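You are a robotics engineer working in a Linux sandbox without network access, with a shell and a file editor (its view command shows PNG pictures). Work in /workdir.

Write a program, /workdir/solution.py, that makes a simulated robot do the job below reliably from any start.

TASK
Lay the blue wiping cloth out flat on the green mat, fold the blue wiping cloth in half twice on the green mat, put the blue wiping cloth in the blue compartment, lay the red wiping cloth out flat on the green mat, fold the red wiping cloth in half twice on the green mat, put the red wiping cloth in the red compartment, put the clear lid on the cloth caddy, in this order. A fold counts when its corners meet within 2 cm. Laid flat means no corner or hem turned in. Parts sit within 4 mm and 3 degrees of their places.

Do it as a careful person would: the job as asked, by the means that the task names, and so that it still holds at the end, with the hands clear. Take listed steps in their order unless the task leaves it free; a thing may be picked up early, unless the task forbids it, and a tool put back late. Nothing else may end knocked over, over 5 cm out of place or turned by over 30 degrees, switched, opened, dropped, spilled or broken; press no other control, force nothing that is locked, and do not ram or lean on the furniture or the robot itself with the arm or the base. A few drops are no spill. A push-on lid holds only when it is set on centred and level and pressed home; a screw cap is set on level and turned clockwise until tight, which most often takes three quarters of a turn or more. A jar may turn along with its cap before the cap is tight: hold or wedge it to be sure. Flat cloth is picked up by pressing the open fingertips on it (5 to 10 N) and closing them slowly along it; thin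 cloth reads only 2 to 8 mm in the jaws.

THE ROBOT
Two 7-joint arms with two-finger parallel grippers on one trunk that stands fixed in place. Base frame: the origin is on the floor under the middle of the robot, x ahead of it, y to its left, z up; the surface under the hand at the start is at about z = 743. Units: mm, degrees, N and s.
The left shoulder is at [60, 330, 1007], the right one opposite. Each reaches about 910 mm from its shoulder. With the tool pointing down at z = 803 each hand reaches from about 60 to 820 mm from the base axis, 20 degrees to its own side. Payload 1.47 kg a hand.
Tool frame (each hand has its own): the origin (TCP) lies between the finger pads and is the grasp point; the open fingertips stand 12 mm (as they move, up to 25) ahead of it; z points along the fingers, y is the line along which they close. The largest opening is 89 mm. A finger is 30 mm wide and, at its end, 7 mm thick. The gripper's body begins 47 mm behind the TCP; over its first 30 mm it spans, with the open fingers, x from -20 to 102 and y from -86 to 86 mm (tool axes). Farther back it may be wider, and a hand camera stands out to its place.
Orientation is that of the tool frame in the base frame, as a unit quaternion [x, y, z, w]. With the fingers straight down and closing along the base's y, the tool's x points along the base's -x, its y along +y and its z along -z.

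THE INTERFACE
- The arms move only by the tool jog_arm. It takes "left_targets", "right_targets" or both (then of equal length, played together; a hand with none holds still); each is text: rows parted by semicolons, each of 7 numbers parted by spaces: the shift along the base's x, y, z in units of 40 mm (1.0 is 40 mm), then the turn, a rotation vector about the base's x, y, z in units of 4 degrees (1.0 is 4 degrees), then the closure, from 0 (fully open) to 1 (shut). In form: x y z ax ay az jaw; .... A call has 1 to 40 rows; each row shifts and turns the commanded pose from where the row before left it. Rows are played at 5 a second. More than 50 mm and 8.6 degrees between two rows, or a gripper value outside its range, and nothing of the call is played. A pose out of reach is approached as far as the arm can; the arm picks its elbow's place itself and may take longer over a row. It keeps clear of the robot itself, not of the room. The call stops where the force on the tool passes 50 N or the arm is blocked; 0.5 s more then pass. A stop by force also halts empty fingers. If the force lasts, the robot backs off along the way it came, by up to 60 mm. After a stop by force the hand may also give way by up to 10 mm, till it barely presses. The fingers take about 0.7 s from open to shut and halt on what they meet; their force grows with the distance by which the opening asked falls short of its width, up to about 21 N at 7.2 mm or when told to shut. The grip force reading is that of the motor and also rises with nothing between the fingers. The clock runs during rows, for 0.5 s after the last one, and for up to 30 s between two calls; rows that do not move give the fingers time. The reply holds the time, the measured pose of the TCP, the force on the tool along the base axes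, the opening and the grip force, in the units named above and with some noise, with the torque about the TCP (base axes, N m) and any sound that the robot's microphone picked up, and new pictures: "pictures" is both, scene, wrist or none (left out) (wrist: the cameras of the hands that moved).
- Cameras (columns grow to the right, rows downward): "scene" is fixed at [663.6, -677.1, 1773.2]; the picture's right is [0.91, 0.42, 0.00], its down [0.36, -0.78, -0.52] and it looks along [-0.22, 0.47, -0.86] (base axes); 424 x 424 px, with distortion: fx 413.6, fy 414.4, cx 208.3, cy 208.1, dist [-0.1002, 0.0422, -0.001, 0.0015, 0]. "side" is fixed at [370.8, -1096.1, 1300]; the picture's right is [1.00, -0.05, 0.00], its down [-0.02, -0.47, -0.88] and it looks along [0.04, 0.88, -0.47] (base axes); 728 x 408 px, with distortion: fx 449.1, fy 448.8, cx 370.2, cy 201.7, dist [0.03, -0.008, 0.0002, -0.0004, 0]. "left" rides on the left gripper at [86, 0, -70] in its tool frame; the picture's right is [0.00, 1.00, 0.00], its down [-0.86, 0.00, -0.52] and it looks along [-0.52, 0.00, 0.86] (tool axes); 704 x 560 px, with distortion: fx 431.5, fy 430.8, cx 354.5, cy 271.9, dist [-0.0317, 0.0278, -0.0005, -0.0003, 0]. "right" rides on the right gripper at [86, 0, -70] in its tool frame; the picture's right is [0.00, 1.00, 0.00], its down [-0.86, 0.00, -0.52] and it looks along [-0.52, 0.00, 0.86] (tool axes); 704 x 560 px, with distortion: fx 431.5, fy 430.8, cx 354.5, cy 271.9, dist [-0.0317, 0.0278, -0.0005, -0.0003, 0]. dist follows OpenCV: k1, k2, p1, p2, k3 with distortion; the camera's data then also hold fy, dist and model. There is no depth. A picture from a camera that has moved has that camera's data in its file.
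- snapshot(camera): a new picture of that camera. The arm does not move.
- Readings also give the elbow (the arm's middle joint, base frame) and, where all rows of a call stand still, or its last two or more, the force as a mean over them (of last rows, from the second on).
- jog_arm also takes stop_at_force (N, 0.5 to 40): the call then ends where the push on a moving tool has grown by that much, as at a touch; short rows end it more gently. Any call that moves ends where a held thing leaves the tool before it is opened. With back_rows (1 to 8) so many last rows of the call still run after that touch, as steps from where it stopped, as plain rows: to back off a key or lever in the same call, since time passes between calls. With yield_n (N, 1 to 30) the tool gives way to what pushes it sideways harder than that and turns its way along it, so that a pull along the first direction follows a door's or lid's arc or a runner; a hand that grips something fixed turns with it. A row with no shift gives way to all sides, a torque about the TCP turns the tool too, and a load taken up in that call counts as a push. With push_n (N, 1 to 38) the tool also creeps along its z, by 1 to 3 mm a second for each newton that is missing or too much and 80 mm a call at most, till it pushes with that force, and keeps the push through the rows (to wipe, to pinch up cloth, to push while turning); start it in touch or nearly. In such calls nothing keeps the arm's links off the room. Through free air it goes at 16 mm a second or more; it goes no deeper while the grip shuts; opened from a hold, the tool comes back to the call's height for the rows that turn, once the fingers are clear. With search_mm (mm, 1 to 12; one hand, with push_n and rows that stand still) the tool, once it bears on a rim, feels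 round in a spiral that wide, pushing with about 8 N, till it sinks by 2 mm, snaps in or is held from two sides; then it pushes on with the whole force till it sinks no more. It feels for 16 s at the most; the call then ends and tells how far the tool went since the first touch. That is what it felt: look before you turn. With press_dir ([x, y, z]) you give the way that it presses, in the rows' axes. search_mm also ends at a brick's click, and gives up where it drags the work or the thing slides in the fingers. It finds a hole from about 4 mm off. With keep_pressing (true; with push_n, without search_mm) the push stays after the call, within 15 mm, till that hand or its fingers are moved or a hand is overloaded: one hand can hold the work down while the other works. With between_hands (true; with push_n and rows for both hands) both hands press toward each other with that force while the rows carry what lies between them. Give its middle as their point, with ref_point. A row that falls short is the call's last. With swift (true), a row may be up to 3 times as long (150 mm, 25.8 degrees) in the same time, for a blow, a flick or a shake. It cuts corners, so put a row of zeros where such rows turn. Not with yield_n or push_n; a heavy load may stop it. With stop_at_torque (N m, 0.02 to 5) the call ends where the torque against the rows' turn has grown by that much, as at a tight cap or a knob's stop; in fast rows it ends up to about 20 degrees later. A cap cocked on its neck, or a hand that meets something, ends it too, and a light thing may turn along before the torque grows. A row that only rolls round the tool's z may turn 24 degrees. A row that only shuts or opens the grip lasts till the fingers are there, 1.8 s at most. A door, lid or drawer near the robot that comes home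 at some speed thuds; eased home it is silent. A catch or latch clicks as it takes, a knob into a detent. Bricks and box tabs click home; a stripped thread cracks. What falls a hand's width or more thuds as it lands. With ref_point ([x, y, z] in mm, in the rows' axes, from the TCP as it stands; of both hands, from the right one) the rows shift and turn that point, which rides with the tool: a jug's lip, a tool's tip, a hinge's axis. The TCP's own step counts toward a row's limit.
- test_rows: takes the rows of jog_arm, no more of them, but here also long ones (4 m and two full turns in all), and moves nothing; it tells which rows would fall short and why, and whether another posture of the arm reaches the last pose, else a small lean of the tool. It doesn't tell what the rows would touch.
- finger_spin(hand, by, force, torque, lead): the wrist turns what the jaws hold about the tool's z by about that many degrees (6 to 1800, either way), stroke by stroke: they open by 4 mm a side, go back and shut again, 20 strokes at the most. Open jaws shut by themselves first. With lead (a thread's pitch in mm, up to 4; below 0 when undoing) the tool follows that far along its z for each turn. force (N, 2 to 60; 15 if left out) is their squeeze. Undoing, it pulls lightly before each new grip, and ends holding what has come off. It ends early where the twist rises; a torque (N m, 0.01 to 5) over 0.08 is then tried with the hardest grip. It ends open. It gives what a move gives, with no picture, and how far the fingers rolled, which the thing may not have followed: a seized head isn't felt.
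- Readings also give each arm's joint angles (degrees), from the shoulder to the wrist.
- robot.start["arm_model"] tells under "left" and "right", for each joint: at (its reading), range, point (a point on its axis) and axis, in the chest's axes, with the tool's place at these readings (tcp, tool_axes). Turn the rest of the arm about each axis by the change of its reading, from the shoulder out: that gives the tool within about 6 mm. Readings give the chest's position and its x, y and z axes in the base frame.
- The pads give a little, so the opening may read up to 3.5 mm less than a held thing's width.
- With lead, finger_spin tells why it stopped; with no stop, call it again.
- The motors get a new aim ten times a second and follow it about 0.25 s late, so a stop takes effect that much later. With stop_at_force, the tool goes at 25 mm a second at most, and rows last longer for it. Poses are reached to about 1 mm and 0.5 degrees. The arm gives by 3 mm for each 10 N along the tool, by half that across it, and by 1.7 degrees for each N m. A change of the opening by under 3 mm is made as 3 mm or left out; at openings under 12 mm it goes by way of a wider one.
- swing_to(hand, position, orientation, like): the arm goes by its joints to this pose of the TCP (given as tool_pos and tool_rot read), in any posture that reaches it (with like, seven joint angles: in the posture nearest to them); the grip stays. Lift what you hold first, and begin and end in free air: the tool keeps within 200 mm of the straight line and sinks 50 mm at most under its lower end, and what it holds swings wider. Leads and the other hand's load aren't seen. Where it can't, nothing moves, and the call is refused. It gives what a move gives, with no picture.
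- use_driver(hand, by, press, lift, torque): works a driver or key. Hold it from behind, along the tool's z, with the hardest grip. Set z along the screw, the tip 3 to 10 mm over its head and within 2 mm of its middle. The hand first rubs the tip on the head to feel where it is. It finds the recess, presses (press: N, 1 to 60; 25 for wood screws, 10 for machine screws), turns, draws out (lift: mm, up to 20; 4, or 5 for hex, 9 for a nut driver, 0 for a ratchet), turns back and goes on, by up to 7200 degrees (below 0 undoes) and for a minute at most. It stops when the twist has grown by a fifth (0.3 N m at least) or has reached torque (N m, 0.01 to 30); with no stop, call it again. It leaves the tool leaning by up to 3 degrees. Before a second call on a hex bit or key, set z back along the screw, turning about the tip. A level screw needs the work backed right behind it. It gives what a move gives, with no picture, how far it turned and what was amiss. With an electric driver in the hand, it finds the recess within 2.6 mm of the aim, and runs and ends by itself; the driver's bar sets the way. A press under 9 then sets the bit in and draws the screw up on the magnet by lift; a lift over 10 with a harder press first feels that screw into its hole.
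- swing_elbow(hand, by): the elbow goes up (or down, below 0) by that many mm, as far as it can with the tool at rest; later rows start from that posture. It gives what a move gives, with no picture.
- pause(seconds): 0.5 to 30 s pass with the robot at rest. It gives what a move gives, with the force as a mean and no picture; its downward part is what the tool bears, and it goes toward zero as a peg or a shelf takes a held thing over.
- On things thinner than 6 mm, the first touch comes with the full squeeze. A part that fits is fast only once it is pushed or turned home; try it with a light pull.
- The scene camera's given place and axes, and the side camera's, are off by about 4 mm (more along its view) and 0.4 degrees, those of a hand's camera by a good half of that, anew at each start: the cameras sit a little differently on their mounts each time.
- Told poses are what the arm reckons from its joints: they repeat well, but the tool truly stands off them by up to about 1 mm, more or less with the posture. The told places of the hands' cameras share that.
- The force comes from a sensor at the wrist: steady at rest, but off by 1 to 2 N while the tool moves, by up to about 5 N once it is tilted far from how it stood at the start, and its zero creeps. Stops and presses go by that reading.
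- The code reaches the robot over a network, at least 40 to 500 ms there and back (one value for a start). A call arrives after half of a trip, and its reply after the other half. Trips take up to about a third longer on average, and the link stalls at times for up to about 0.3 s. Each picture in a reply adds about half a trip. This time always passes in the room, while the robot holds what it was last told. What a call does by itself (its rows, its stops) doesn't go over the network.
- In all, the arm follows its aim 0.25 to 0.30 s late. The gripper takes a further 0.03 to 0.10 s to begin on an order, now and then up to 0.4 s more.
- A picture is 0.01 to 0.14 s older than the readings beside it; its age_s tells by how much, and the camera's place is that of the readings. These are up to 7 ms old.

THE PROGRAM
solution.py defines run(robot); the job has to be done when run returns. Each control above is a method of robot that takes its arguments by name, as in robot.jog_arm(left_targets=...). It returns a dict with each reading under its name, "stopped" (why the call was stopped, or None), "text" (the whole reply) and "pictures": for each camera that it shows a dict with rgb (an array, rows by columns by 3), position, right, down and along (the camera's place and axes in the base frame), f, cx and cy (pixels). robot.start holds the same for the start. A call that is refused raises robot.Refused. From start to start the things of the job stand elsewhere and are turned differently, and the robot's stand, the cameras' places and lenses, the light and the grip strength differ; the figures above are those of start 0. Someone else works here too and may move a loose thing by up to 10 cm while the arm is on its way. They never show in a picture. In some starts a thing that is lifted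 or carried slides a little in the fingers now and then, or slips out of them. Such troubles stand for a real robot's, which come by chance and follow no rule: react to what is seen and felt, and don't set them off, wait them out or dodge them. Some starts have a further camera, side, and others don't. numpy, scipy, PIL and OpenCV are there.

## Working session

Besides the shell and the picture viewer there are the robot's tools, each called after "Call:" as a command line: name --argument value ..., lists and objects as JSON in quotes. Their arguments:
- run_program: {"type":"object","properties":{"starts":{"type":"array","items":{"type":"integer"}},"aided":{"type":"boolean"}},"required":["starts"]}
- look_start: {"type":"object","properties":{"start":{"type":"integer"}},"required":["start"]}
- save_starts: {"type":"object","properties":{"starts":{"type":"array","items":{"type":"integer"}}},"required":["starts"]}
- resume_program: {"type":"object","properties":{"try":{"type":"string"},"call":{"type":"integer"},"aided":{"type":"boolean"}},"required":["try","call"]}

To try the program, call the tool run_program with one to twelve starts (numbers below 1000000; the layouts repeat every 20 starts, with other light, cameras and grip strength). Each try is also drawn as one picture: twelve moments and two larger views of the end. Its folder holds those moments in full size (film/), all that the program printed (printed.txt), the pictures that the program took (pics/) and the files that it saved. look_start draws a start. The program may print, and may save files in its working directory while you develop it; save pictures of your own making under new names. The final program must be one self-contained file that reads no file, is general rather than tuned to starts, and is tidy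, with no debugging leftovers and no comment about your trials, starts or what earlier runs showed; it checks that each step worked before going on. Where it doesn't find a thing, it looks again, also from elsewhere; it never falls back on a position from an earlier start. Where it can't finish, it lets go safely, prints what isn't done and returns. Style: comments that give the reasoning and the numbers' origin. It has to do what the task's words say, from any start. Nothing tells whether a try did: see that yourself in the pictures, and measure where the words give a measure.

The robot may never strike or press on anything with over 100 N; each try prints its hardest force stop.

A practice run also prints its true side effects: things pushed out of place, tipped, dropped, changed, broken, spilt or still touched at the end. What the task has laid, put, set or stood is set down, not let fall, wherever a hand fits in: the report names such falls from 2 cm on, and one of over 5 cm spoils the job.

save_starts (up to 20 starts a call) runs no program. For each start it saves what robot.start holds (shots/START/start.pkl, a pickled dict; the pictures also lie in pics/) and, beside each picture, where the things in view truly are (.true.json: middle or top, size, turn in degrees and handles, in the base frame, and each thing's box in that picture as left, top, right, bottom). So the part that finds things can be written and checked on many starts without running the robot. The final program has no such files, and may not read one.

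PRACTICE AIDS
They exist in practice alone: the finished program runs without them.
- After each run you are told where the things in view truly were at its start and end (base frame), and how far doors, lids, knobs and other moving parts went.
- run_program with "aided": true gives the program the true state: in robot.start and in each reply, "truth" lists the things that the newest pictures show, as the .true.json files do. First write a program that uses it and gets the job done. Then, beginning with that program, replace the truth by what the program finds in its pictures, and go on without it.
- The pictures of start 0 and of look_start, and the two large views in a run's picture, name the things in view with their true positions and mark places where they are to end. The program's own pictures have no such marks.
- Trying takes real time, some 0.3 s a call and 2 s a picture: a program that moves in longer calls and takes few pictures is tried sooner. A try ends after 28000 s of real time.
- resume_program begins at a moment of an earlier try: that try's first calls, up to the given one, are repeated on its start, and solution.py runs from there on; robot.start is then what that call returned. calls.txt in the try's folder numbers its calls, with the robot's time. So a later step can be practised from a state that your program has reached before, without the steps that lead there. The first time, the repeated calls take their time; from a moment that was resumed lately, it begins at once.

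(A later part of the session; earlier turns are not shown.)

View /workdir/t.png

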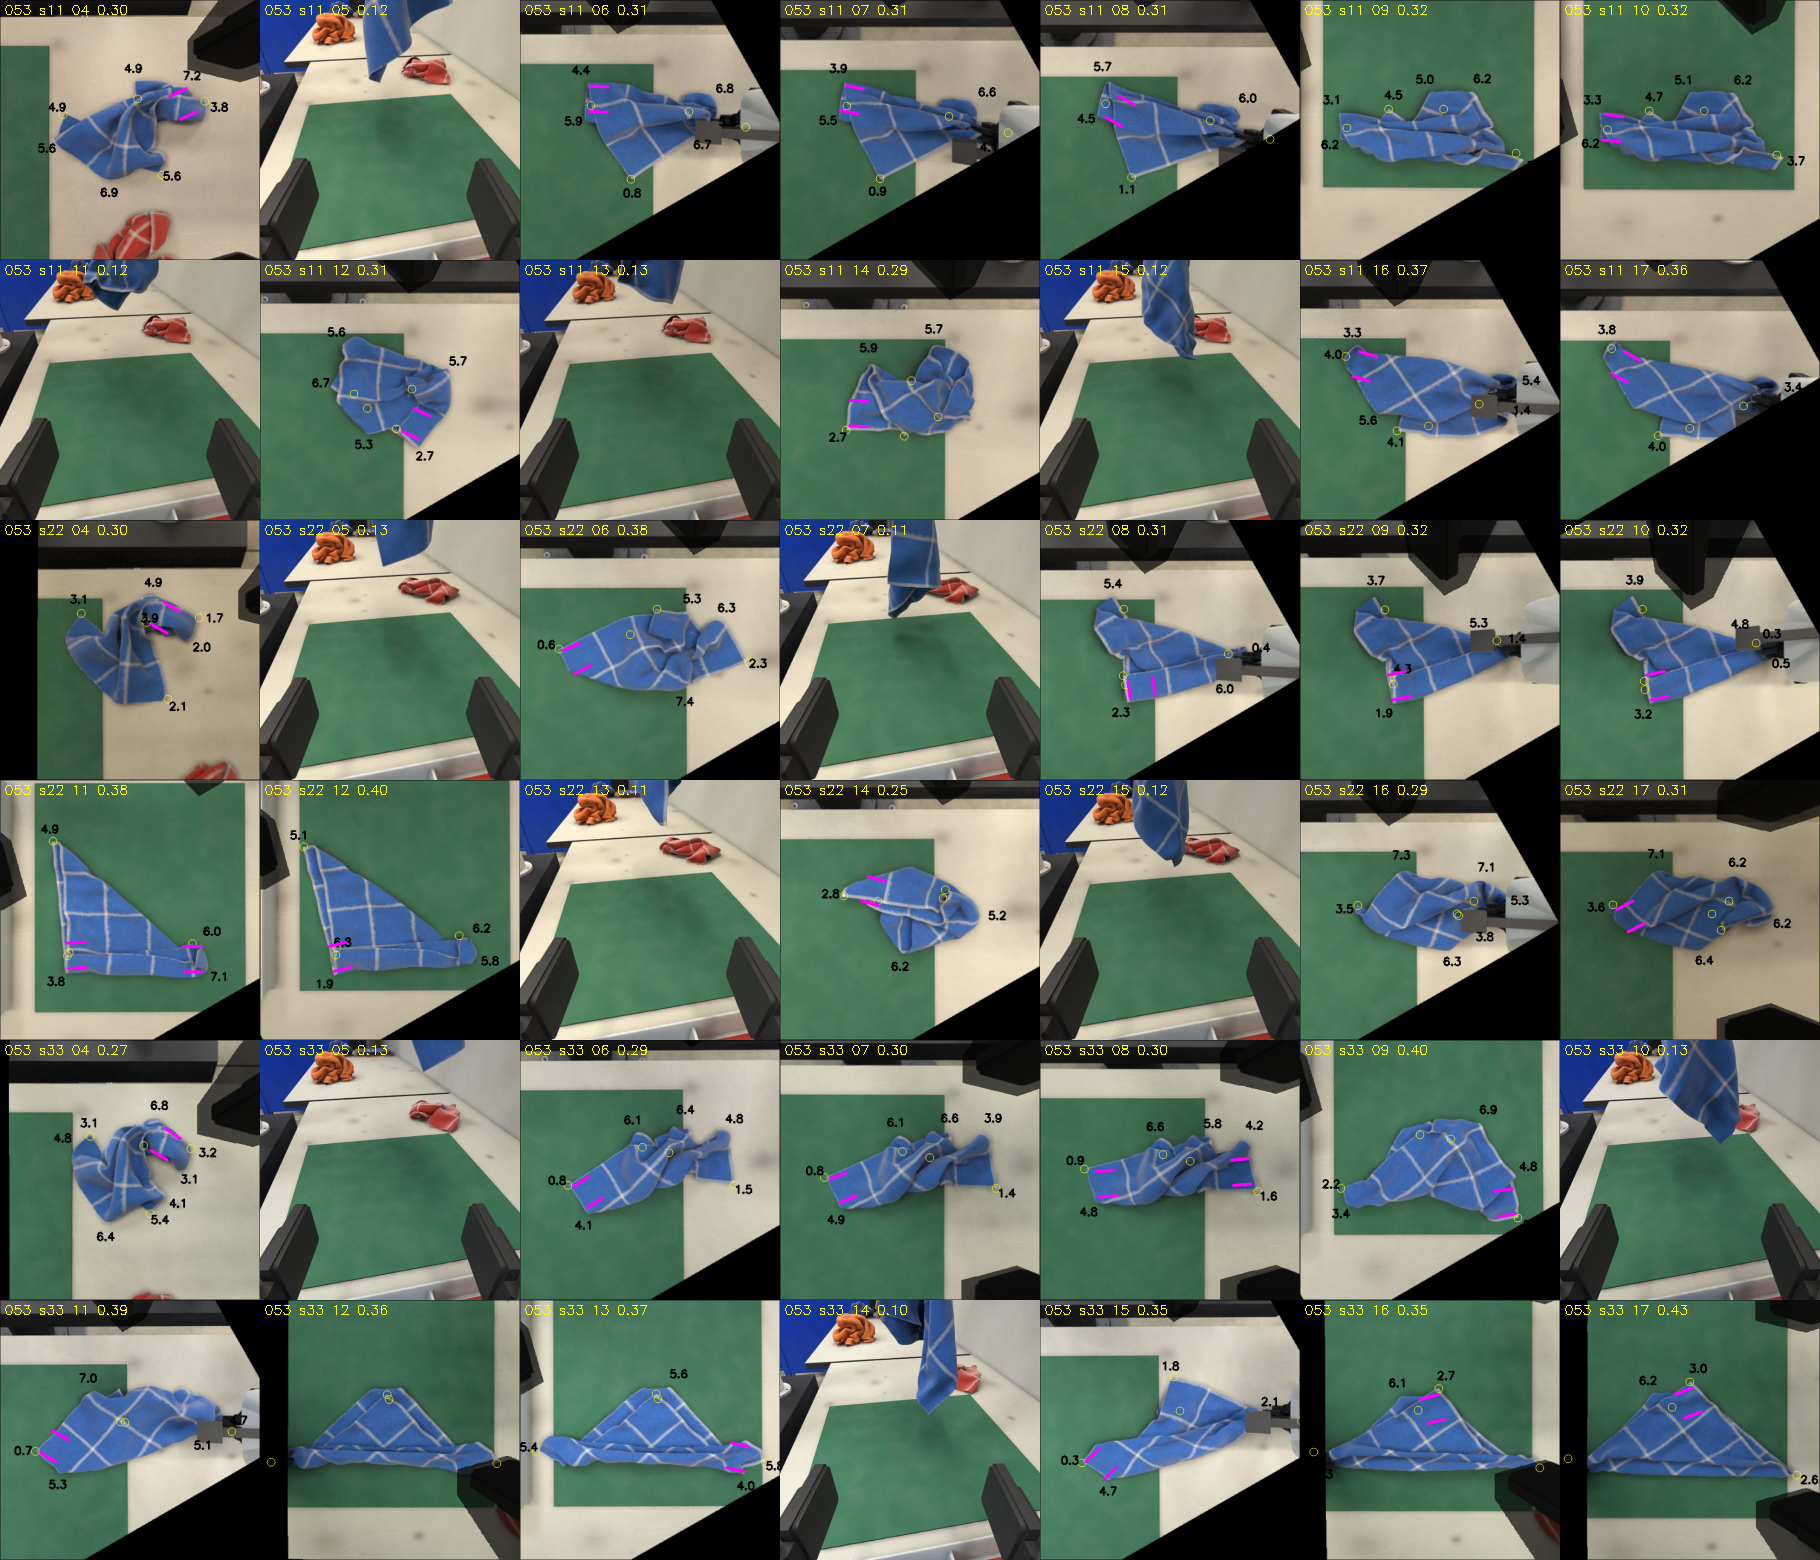

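```bash
cd /workdir; wc -l src/*.py dev/*.py
```

```text
   328 src/a_motion.py
   351 src/b_vision.py
   160 src/c_cloth.py
   615 src/d_job.py
   134 dev/base.py
    10 dev/cat.py
    29 dev/ce.py
    19 dev/ch.py
    33 dev/cs.py
    29 dev/cs2.py
    24 dev/cs3.py
    10 dev/cs4.py
    24 dev/dry.py
    29 dev/e1.py
    27 dev/e2.py
    10 dev/e3.py
    22 dev/e4.py
    28 dev/e5.py
    19 dev/e6.py
    27 dev/e7.py
    42 dev/e8.py
     3 dev/e9.py
    19 dev/f1.py
    21 dev/f2.py
    32 dev/fk.py
   129 dev/log.py
    32 dev/mock.py
    19 dev/r1.py
    23 dev/r2.py
    18 dev/rh.py
    14 dev/rr.py
    31 dev/show.py
    12 dev/showk.py
    18 dev/t1.py
    21 dev/t2.py
     8 dev/t3.py
    36 dev/t4.py
    39 dev/t5.py
     7 dev/t6.py
    90 dev/t7.py
    78 dev/t8.py
    45 dev/t9.py
    16 dev/testcorn.py
    17 dev/testlid.py
    11 dev/tile.py
     5 dev/tops.py
    15 dev/unf.py
    32 dev/vis.py
    40 dev/x0.py
    36 dev/x1.py
    33 dev/x2.py
    17 dev/x3.py
    13 dev/x4.py
    10 dev/x5.py
    35 dev/x6.py
    27 dev/x7.py
  2972 total
```

```bash
cd /workdir; cat src/a_motion.py
```

```text
"""Lay out, fold twice and stow two wiping cloths, then put the lid on their caddy.

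Units are mm, degrees and N, in the base frame. A pose is
[x, y, z of the shut fingertips, yaw, pitch, roll, opening].
"""
import cv2
import numpy as np
from scipy.ndimage import map_coordinates
from scipy.spatial.transform import Rotation

HANDS = ("left", "right")
OTHER = {"left": "right", "right": "left"}
OUTWARD = {"left": 1.0, "right": -1.0}
MAT_Z = 743.0       # top of the mat, as the task gives it
TABLE_Z = 740.0     # the mat is 3 mm thick
TRAVEL_Z = 840.0    # clears the caddy's rim (50 mm) and a crumpled cloth (60 mm)
TIP = 24.5          # shut fingertips ahead of the TCP
CAMERA = np.array([86.0, 0.0, -70.0 - TIP])  # hand camera from the fingertips, tool axes
LOOK_PITCH = 31.2   # the camera leans by this much, so this pitch points it straight down
REACH = 632.0       # shoulder to wrist: the links add up to 649, less a margin
GIVE = 0.33         # mm that the arm gives along the tool for each N
# Yaws that joint 7 allows (its range is 350 degrees, the middle is not at yaw 0).
YAW_RANGE = {"left": (-15.0, 300.0), "right": (-300.0, 15.0)}
# Side by side the hands point their cameras the same way: facing cameras would meet.
PAIR_YAW = {"left": 90.0, "right": -270.0}
# Joint angles of either arm with its elbow up, well inside all limits (the arms are mirror images).
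EASY_POSTURE = [45.0, -40.0, -35.0, 138.0, -22.0, 78.0, -158.0]


class Trouble(Exception):
    """A step did not work; the caller lets go, looks again and starts it anew."""


class FellShort(Trouble):
    """An arm met a joint's limit or its own body."""


# ---------------------------------------------------------------- geometry

def unit(v):
    v = np.asarray(v, float)
    return v / max(np.linalg.norm(v), 1e-9)


def length(v):
    return float(np.linalg.norm(v))


def across(v):
    """v turned by 90 degrees in the table's plane."""
    return np.array([-v[1], v[0]])


def heading(turn):
    return np.array([np.cos(np.radians(turn)), np.sin(np.radians(turn))])


def pose(xy, z, yaw, opening=0.0, pitch=0.0):
    return np.array([xy[0], xy[1], z, yaw, pitch, 0.0, opening], float)


def changed(p, by=(0, 0, 0), **fields):
    p = np.array(p, float)
    for name, value in fields.items():
        p[("x", "y", "z", "yaw", "pitch", "roll", "opening").index(name)] = value
    p[:3] += by
    return p


FINGERS_DOWN = np.diag([-1.0, 1.0, -1.0])


def orientation(yaw, pitch, roll):
    """The roll is about a level line and the pitch about the jaws' own axis, so a held ridge stays level."""
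    return FINGERS_DOWN @ Rotation.from_euler("ZXY", [-yaw, roll, pitch], degrees=True).as_matrix()


def yaw_for(hand, ridge, near):
    """The yaw next to `near` that lays the fingers' width along the line `ridge`."""
    low, high = YAW_RANGE[hand]
    yaws = np.degrees(np.arctan2(ridge[1], ridge[0])) + 180.0 * np.arange(-3, 4)
    yaws = yaws[(yaws >= low) & (yaws <= high)]
    return float(yaws[np.argmin(abs(yaws - near))])


def tip_shortfall(opening):
    """How far open fingertips stand behind shut ones: they swing on 55 mm links."""
    return TIP + 30.0 - np.sqrt(55.0 ** 2 - (opening / 2 - 9.0) ** 2)


def hand_balls(tcp, axes, opening):
    """The hand as balls (centres, radii): fingers, body, camera, its strut, box, wrist."""
    half = opening / 2
    balls = np.array([
        [0, half + 6, 5, 19], [0, -half - 6, 5, 19], [0, half + 22, -40, 22],
        [0, -half - 22, -40, 22], [0, 22, -70, 40], [0, -22, -70, 40], [0, 0, -125, 52],
        [88, 0, -78, 22], [58, 0, -105, 14], [-48, 0, -95, 27], [0, 0, -185, 46],
        [0, 0, -245, 52], [0, 0, -280, 52]], float)
    return tcp + balls[:, :3] @ axes.T, balls[:, 3]


# ---------------------------------------------------------------- motion

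class Arms:
    """Turns poses into jog rows and keeps the two hands off each other."""

    def __init__(self, robot):
        self.robot = robot
        self.reading = dict(robot.start)
        self.shoulder = {h: np.array([60.0, 330.0 * s, 1007.0]) for h, s in zip(HANDS, (1, -1))}
        self.pose, self.aim = {}, {}
        self.camera_error = {h: np.zeros(2) for h in HANDS}  # along the picture's right and down
        for hand in HANDS:
            width = self.width(hand)
            self.pose[hand] = pose((0, 0), 0, 0, width if width > 12 else 0.0)
            self.resync(hand)

    def width(self, hand):
        return self.reading[hand + "_grip_width"]

    def force(self, hand):
        return np.array(self.reading[hand + "_contact_force"], float)

    def axes(self, hand):
        return Rotation.from_quat(self.reading[hand + "_tool_rot"]).as_matrix()

    def tip(self, hand):
        return np.array(self.reading[hand + "_tool_pos"]) + TIP * self.axes(hand)[:, 2]

    def resync(self, hand):
        """After a stop the rows go on from where the hand is, not from where it was sent."""
        axes, force, p = self.axes(hand), self.force(hand), self.pose[hand]
        p[:3] = self.tip(hand) - GIVE / 2 * (force + axes[:, 2] * (force @ axes[:, 2]))
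        turn, p[5], p[4] = Rotation.from_matrix(FINGERS_DOWN @ axes).as_euler("ZXY", degrees=True)
        # Joint 7 reads about -135 at yaw 0; that tells which full turn the yaw is in.
        rough = OUTWARD[hand] * (self.reading[hand + "_joint angles"][6] + 135.0)
        p[3] = rough + (-turn - rough + 180) % 360 - 180
        self.aim[hand] = (p[:3] - TIP * axes[:, 2], axes)

    def stretch_of(self, hand, tip, axes):
        """Shoulder to wrist. The wrist lies 247 behind the TCP and 76 off the tool's axis."""
        v = self.shoulder[hand] - (tip - (TIP + 247.0) * axes[:, 2])
        along = v @ axes[:, 2]
        return np.hypot(along, np.sqrt(max(v @ v - along ** 2, 0.0)) - 76.0)

    def reaches(self, hand, xy):
        """Whether the hand gets to the table there with its fingers straight down."""
        away = length(np.asarray(xy) - self.shoulder[hand][:2])
        return away > 170 and self.stretch_of(hand, np.array([*xy, MAT_Z]), FINGERS_DOWN) <= REACH

    def frame(self, hand, p):
        """TCP and axes of a pose. Beyond the reach, the fingers lean outward to get there."""
        axes = orientation(*p[3:6])
        if self.stretch_of(hand, p[:3], axes) > REACH:
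            hinge = np.cross(unit([*(p[:2] - self.shoulder[hand][:2]), 0]), [0, 0, 1])
            low, high = 0.0, np.radians(50)
            for _ in range(9):
                lean = (low + high) / 2
                leant = Rotation.from_rotvec(hinge * lean).as_matrix() @ axes
                low, high = (lean, high) if self.stretch_of(hand, p[:3], leant) > REACH else (low, lean)
            axes = leant
        return p[:3] - TIP * axes[:, 2], axes

    def gap(self, poses):
        """Free space between the hands; a hand that is not named stays where it is."""
        both = {**self.pose, **poses}
        (a, ra), (b, rb) = (hand_balls(*self.frame(h, both[h]), both[h][6]) for h in HANDS)
        return float((np.linalg.norm(a[:, None] - b, axis=2) - ra[:, None] - rb).min())

    def plan(self, ways, step, hold):
        """Rows (one pose for each hand) through the waypoints, `step` mm apart at most."""
        ways = {h: np.atleast_2d(np.array(w, float)) for h, w in ways.items()}
        rows, at = [], {h: self.pose[h] for h in ways}
        for i in range(max(map(len, ways.values()))):
            to = {h: w[min(i, len(w) - 1)] for h, w in ways.items()}
            count = 1
            for h in ways:
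                lean = [Rotation.from_matrix(self.frame(h, p)[1] @ orientation(*p[3:6]).T)
                        for p in (at[h], to[h])]
                turn = length((to[h] - at[h])[3:6]) + 1.5 * np.degrees((lean[0] * lean[1].inv()).magnitude())
                # A row may be 50 mm and 8.6 degrees long.
                count = max(count, length((to[h] - at[h])[:3]) / step, turn / 8.0)
            count = int(np.ceil(count - 1e-6))
            rows += [{h: at[h] + (to[h] - at[h]) * k / count for h in ways} for k in range(1, count + 1)]
            at = to
        return rows + [at] * hold

    def is_clear(self, rows):
        limit = min(6.0, self.gap({}) - 1.0)
        return all(self.gap(row) >= limit for row in rows)

    def jog_rows(self, rows):
        """Rows as numbers for jog_arm, with the frames they lead to; long ones are split."""
        out, aim = [], dict(self.aim)
        for row in rows:
            goal = {h: self.frame(h, p) for h, p in row.items()}
            steps = {h: (tcp - aim[h][0], Rotation.from_matrix(axes @ aim[h][1].T).as_rotvec(degrees=True))
                     for h, (tcp, axes) in goal.items()}
            parts = int(max(max(length(s) / 49.5, length(t) / 8.5) for s, t in steps.values())) + 1
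            numbers = {h: [*(s / 40 / parts), *(t / 4 / parts), np.clip(1 - row[h][6] / 89, 0, 1)]
                       for h, (s, t) in steps.items()}
            for k in range(1, parts + 1):
                frames = {h: (aim[h][0] + s * k / parts,
                              Rotation.from_rotvec(t * k / parts, degrees=True).as_matrix() @ aim[h][1])
                          for h, (s, t) in steps.items()}
                out.append((row, numbers, frames))
            aim.update(goal)
        return out

    def move(self, ways, step=44.0, hold=0, **options):
        """Play the waypoints of one hand or both. Returns whether a touch ended the call."""
        rows = self.plan(ways, step, hold)
        if not self.is_clear(rows):
            raise Trouble("the hands would touch each other")
        rows = self.jog_rows(rows)
        for first in range(0, len(rows), 40):
            part = rows[first:first + 40]
            targets = {h + "_targets": ";".join(" ".join("%.5f" % v for v in numbers[h])
                                                for _, numbers, _ in part) for h in ways}
            reply = self.robot.jog_arm(**targets, **options)
            self.reading.update(reply)
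            astray = False
            for h in ways:
                self.pose[h], self.aim[h] = part[-1][0][h].copy(), part[-1][2][h]
                turned = np.degrees(Rotation.from_matrix(self.axes(h) @ self.aim[h][1].T).magnitude())
                off = length(self.tip(h) - self.pose[h][:3]) - GIVE * length(self.force(h))
                if reply["stopped"] or off > 6 or turned > 4 or "push_n" in options:
                    self.resync(h)
                    astray = astray or off > 15 or turned > 20
            if reply["stopped"] and "stop_at_force" in options:
                return True
            if reply["stopped"]:
                raise Trouble(reply["stopped"])
            if astray:
                raise FellShort("an arm fell short of its way")
        return False

    def shift(self, hands, by=(0, 0, 0), step=44.0, hold=0, **fields):
        self.move({h: changed(self.pose[h], by, **fields) for h in hands}, step, hold)

    def spin(self, hand, yaw):
        """Turn an empty upright hand on the spot: rows that only roll may be 24 degrees."""
        p = self.pose[hand]
        count = int(abs(yaw - p[3]) / 23) + 1
        rows = [{hand: changed(p, yaw=y)} for y in np.linspace(p[3], yaw, count + 1)[1:]]
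        upright = self.aim[hand][1][2, 2] < -0.9999 and self.frame(hand, p)[1][2, 2] < -0.9999
        if upright and self.is_clear(rows):
            row = "0 0 0 0 0 %.5f %.5f" % ((yaw - p[3]) / count / 4, np.clip(1 - p[6] / 89, 0, 1))
            turn = Rotation.from_euler("z", yaw - p[3], degrees=True).as_matrix()
            self.reading.update(self.robot.jog_arm(**{hand + "_targets": ";".join([row] * count)}))
            self.pose[hand], self.aim[hand] = rows[-1][hand], (self.aim[hand][0], turn @ self.aim[hand][1])
            if self.reading["stopped"] or length(self.axes(hand) - self.aim[hand][1]) > 0.1:
                self.resync(hand)

    def raise_elbows(self, hands=HANDS):
        """To spare a far turned wrist an arm drops its elbow inward, into the other arm's way."""
        for hand in hands:
            self.reading.update(self.robot.swing_elbow(hand=hand, by=250.0))

    def wound_up(self, hand):
        """Whether the arm has drifted toward the limits of its upper arm, forearm or wrist."""
        joints = self.reading[hand + "_joint angles"]
        return abs(joints[2]) > 163 or abs(joints[4]) > 100 or joints[5] < 0

    def unwind(self, hand):
        """Swing an empty hand to its own side, into an easy posture."""
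        if self.pose[hand][2] < 940:
            self.shift([hand], z=950.0)
        try:
            self.reading.update(self.robot.swing_to(
                hand=hand, position=[380.0, 330.0 * OUTWARD[hand], 1010.0], orientation=[0.0, 1.0, 0.0, 0.0],
                like=EASY_POSTURE))
        except self.robot.Refused:
            self.raise_elbows([hand])
        self.resync(hand)

    def travel(self, goals):
        """Take empty hands to their goals; an arm that falls short tries on in another posture."""
        for attempt in range(3):
            for h in goals:
                if attempt == 2 or self.wound_up(h):
                    self.unwind(h)
            try:
                return self.travel_once(goals)
            except FellShort:
                if attempt == 2:
                    raise
                self.raise_elbows()

    def travel_once(self, goals):
        """Go over everything on the table, or straight if the goal is close by."""
        low = [h for h in goals if self.pose[h][2] < TRAVEL_Z - 15]
        if low and any(abs(goals[h][3] - self.pose[h][3]) > 110 for h in low):
            self.shift(low, z=TRAVEL_Z)
        for h, goal in goals.items():
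            if abs(goal[3] - self.pose[h][3]) > 110:
                self.spin(h, goal[3])

        def way(h):
            here, goal = self.pose[h], goals[h]
            if length((goal - here)[:4]) < 25:
                return [goal]
            points = [changed(here, z=TRAVEL_Z)] if here[2] < TRAVEL_Z - 15 else []
            return points + ([changed(goal, z=TRAVEL_Z)] if goal[2] < TRAVEL_Z - 15 else []) + [goal]

        if self.is_clear(self.plan({h: way(h) for h in goals}, 46.0, 0)):
            self.move({h: way(h) for h in goals}, 46.0)
            return
        # One after the other, beginning with the hand that has its way free.
        for h in sorted(goals, key=lambda h: not self.is_clear(self.plan({h: way(h)}, 46.0, 0))):
            self.move({h: way(h)}, 46.0)

    def picture(self, camera):
        reply = self.robot.snapshot(camera=camera)
        self.reading.update(reply)
        shot = dict(reply["pictures"][camera])
        if camera in HANDS:
            shot["hand"] = (self.tip(camera), self.axes(camera), self.width(camera))
            shot["position"] = shot["position"] - self.camera_error[camera] @ [shot["right"], shot["down"]]
        return shot


def look_pose(xy, height, yaw):
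    """Puts the hand's camera `height` over xy, looking straight down past open fingers."""
    # The fingers stand in one side of the picture; the shift moves xy away from them.
    xy = np.asarray(xy) + 0.09 * height * np.array([np.cos(np.radians(yaw)), np.sin(np.radians(yaw))])
    tip = np.array([*xy, MAT_Z + height]) - orientation(yaw, LOOK_PITCH, 0) @ CAMERA
    return pose(tip, tip[2], yaw, 89.0, LOOK_PITCH)
```

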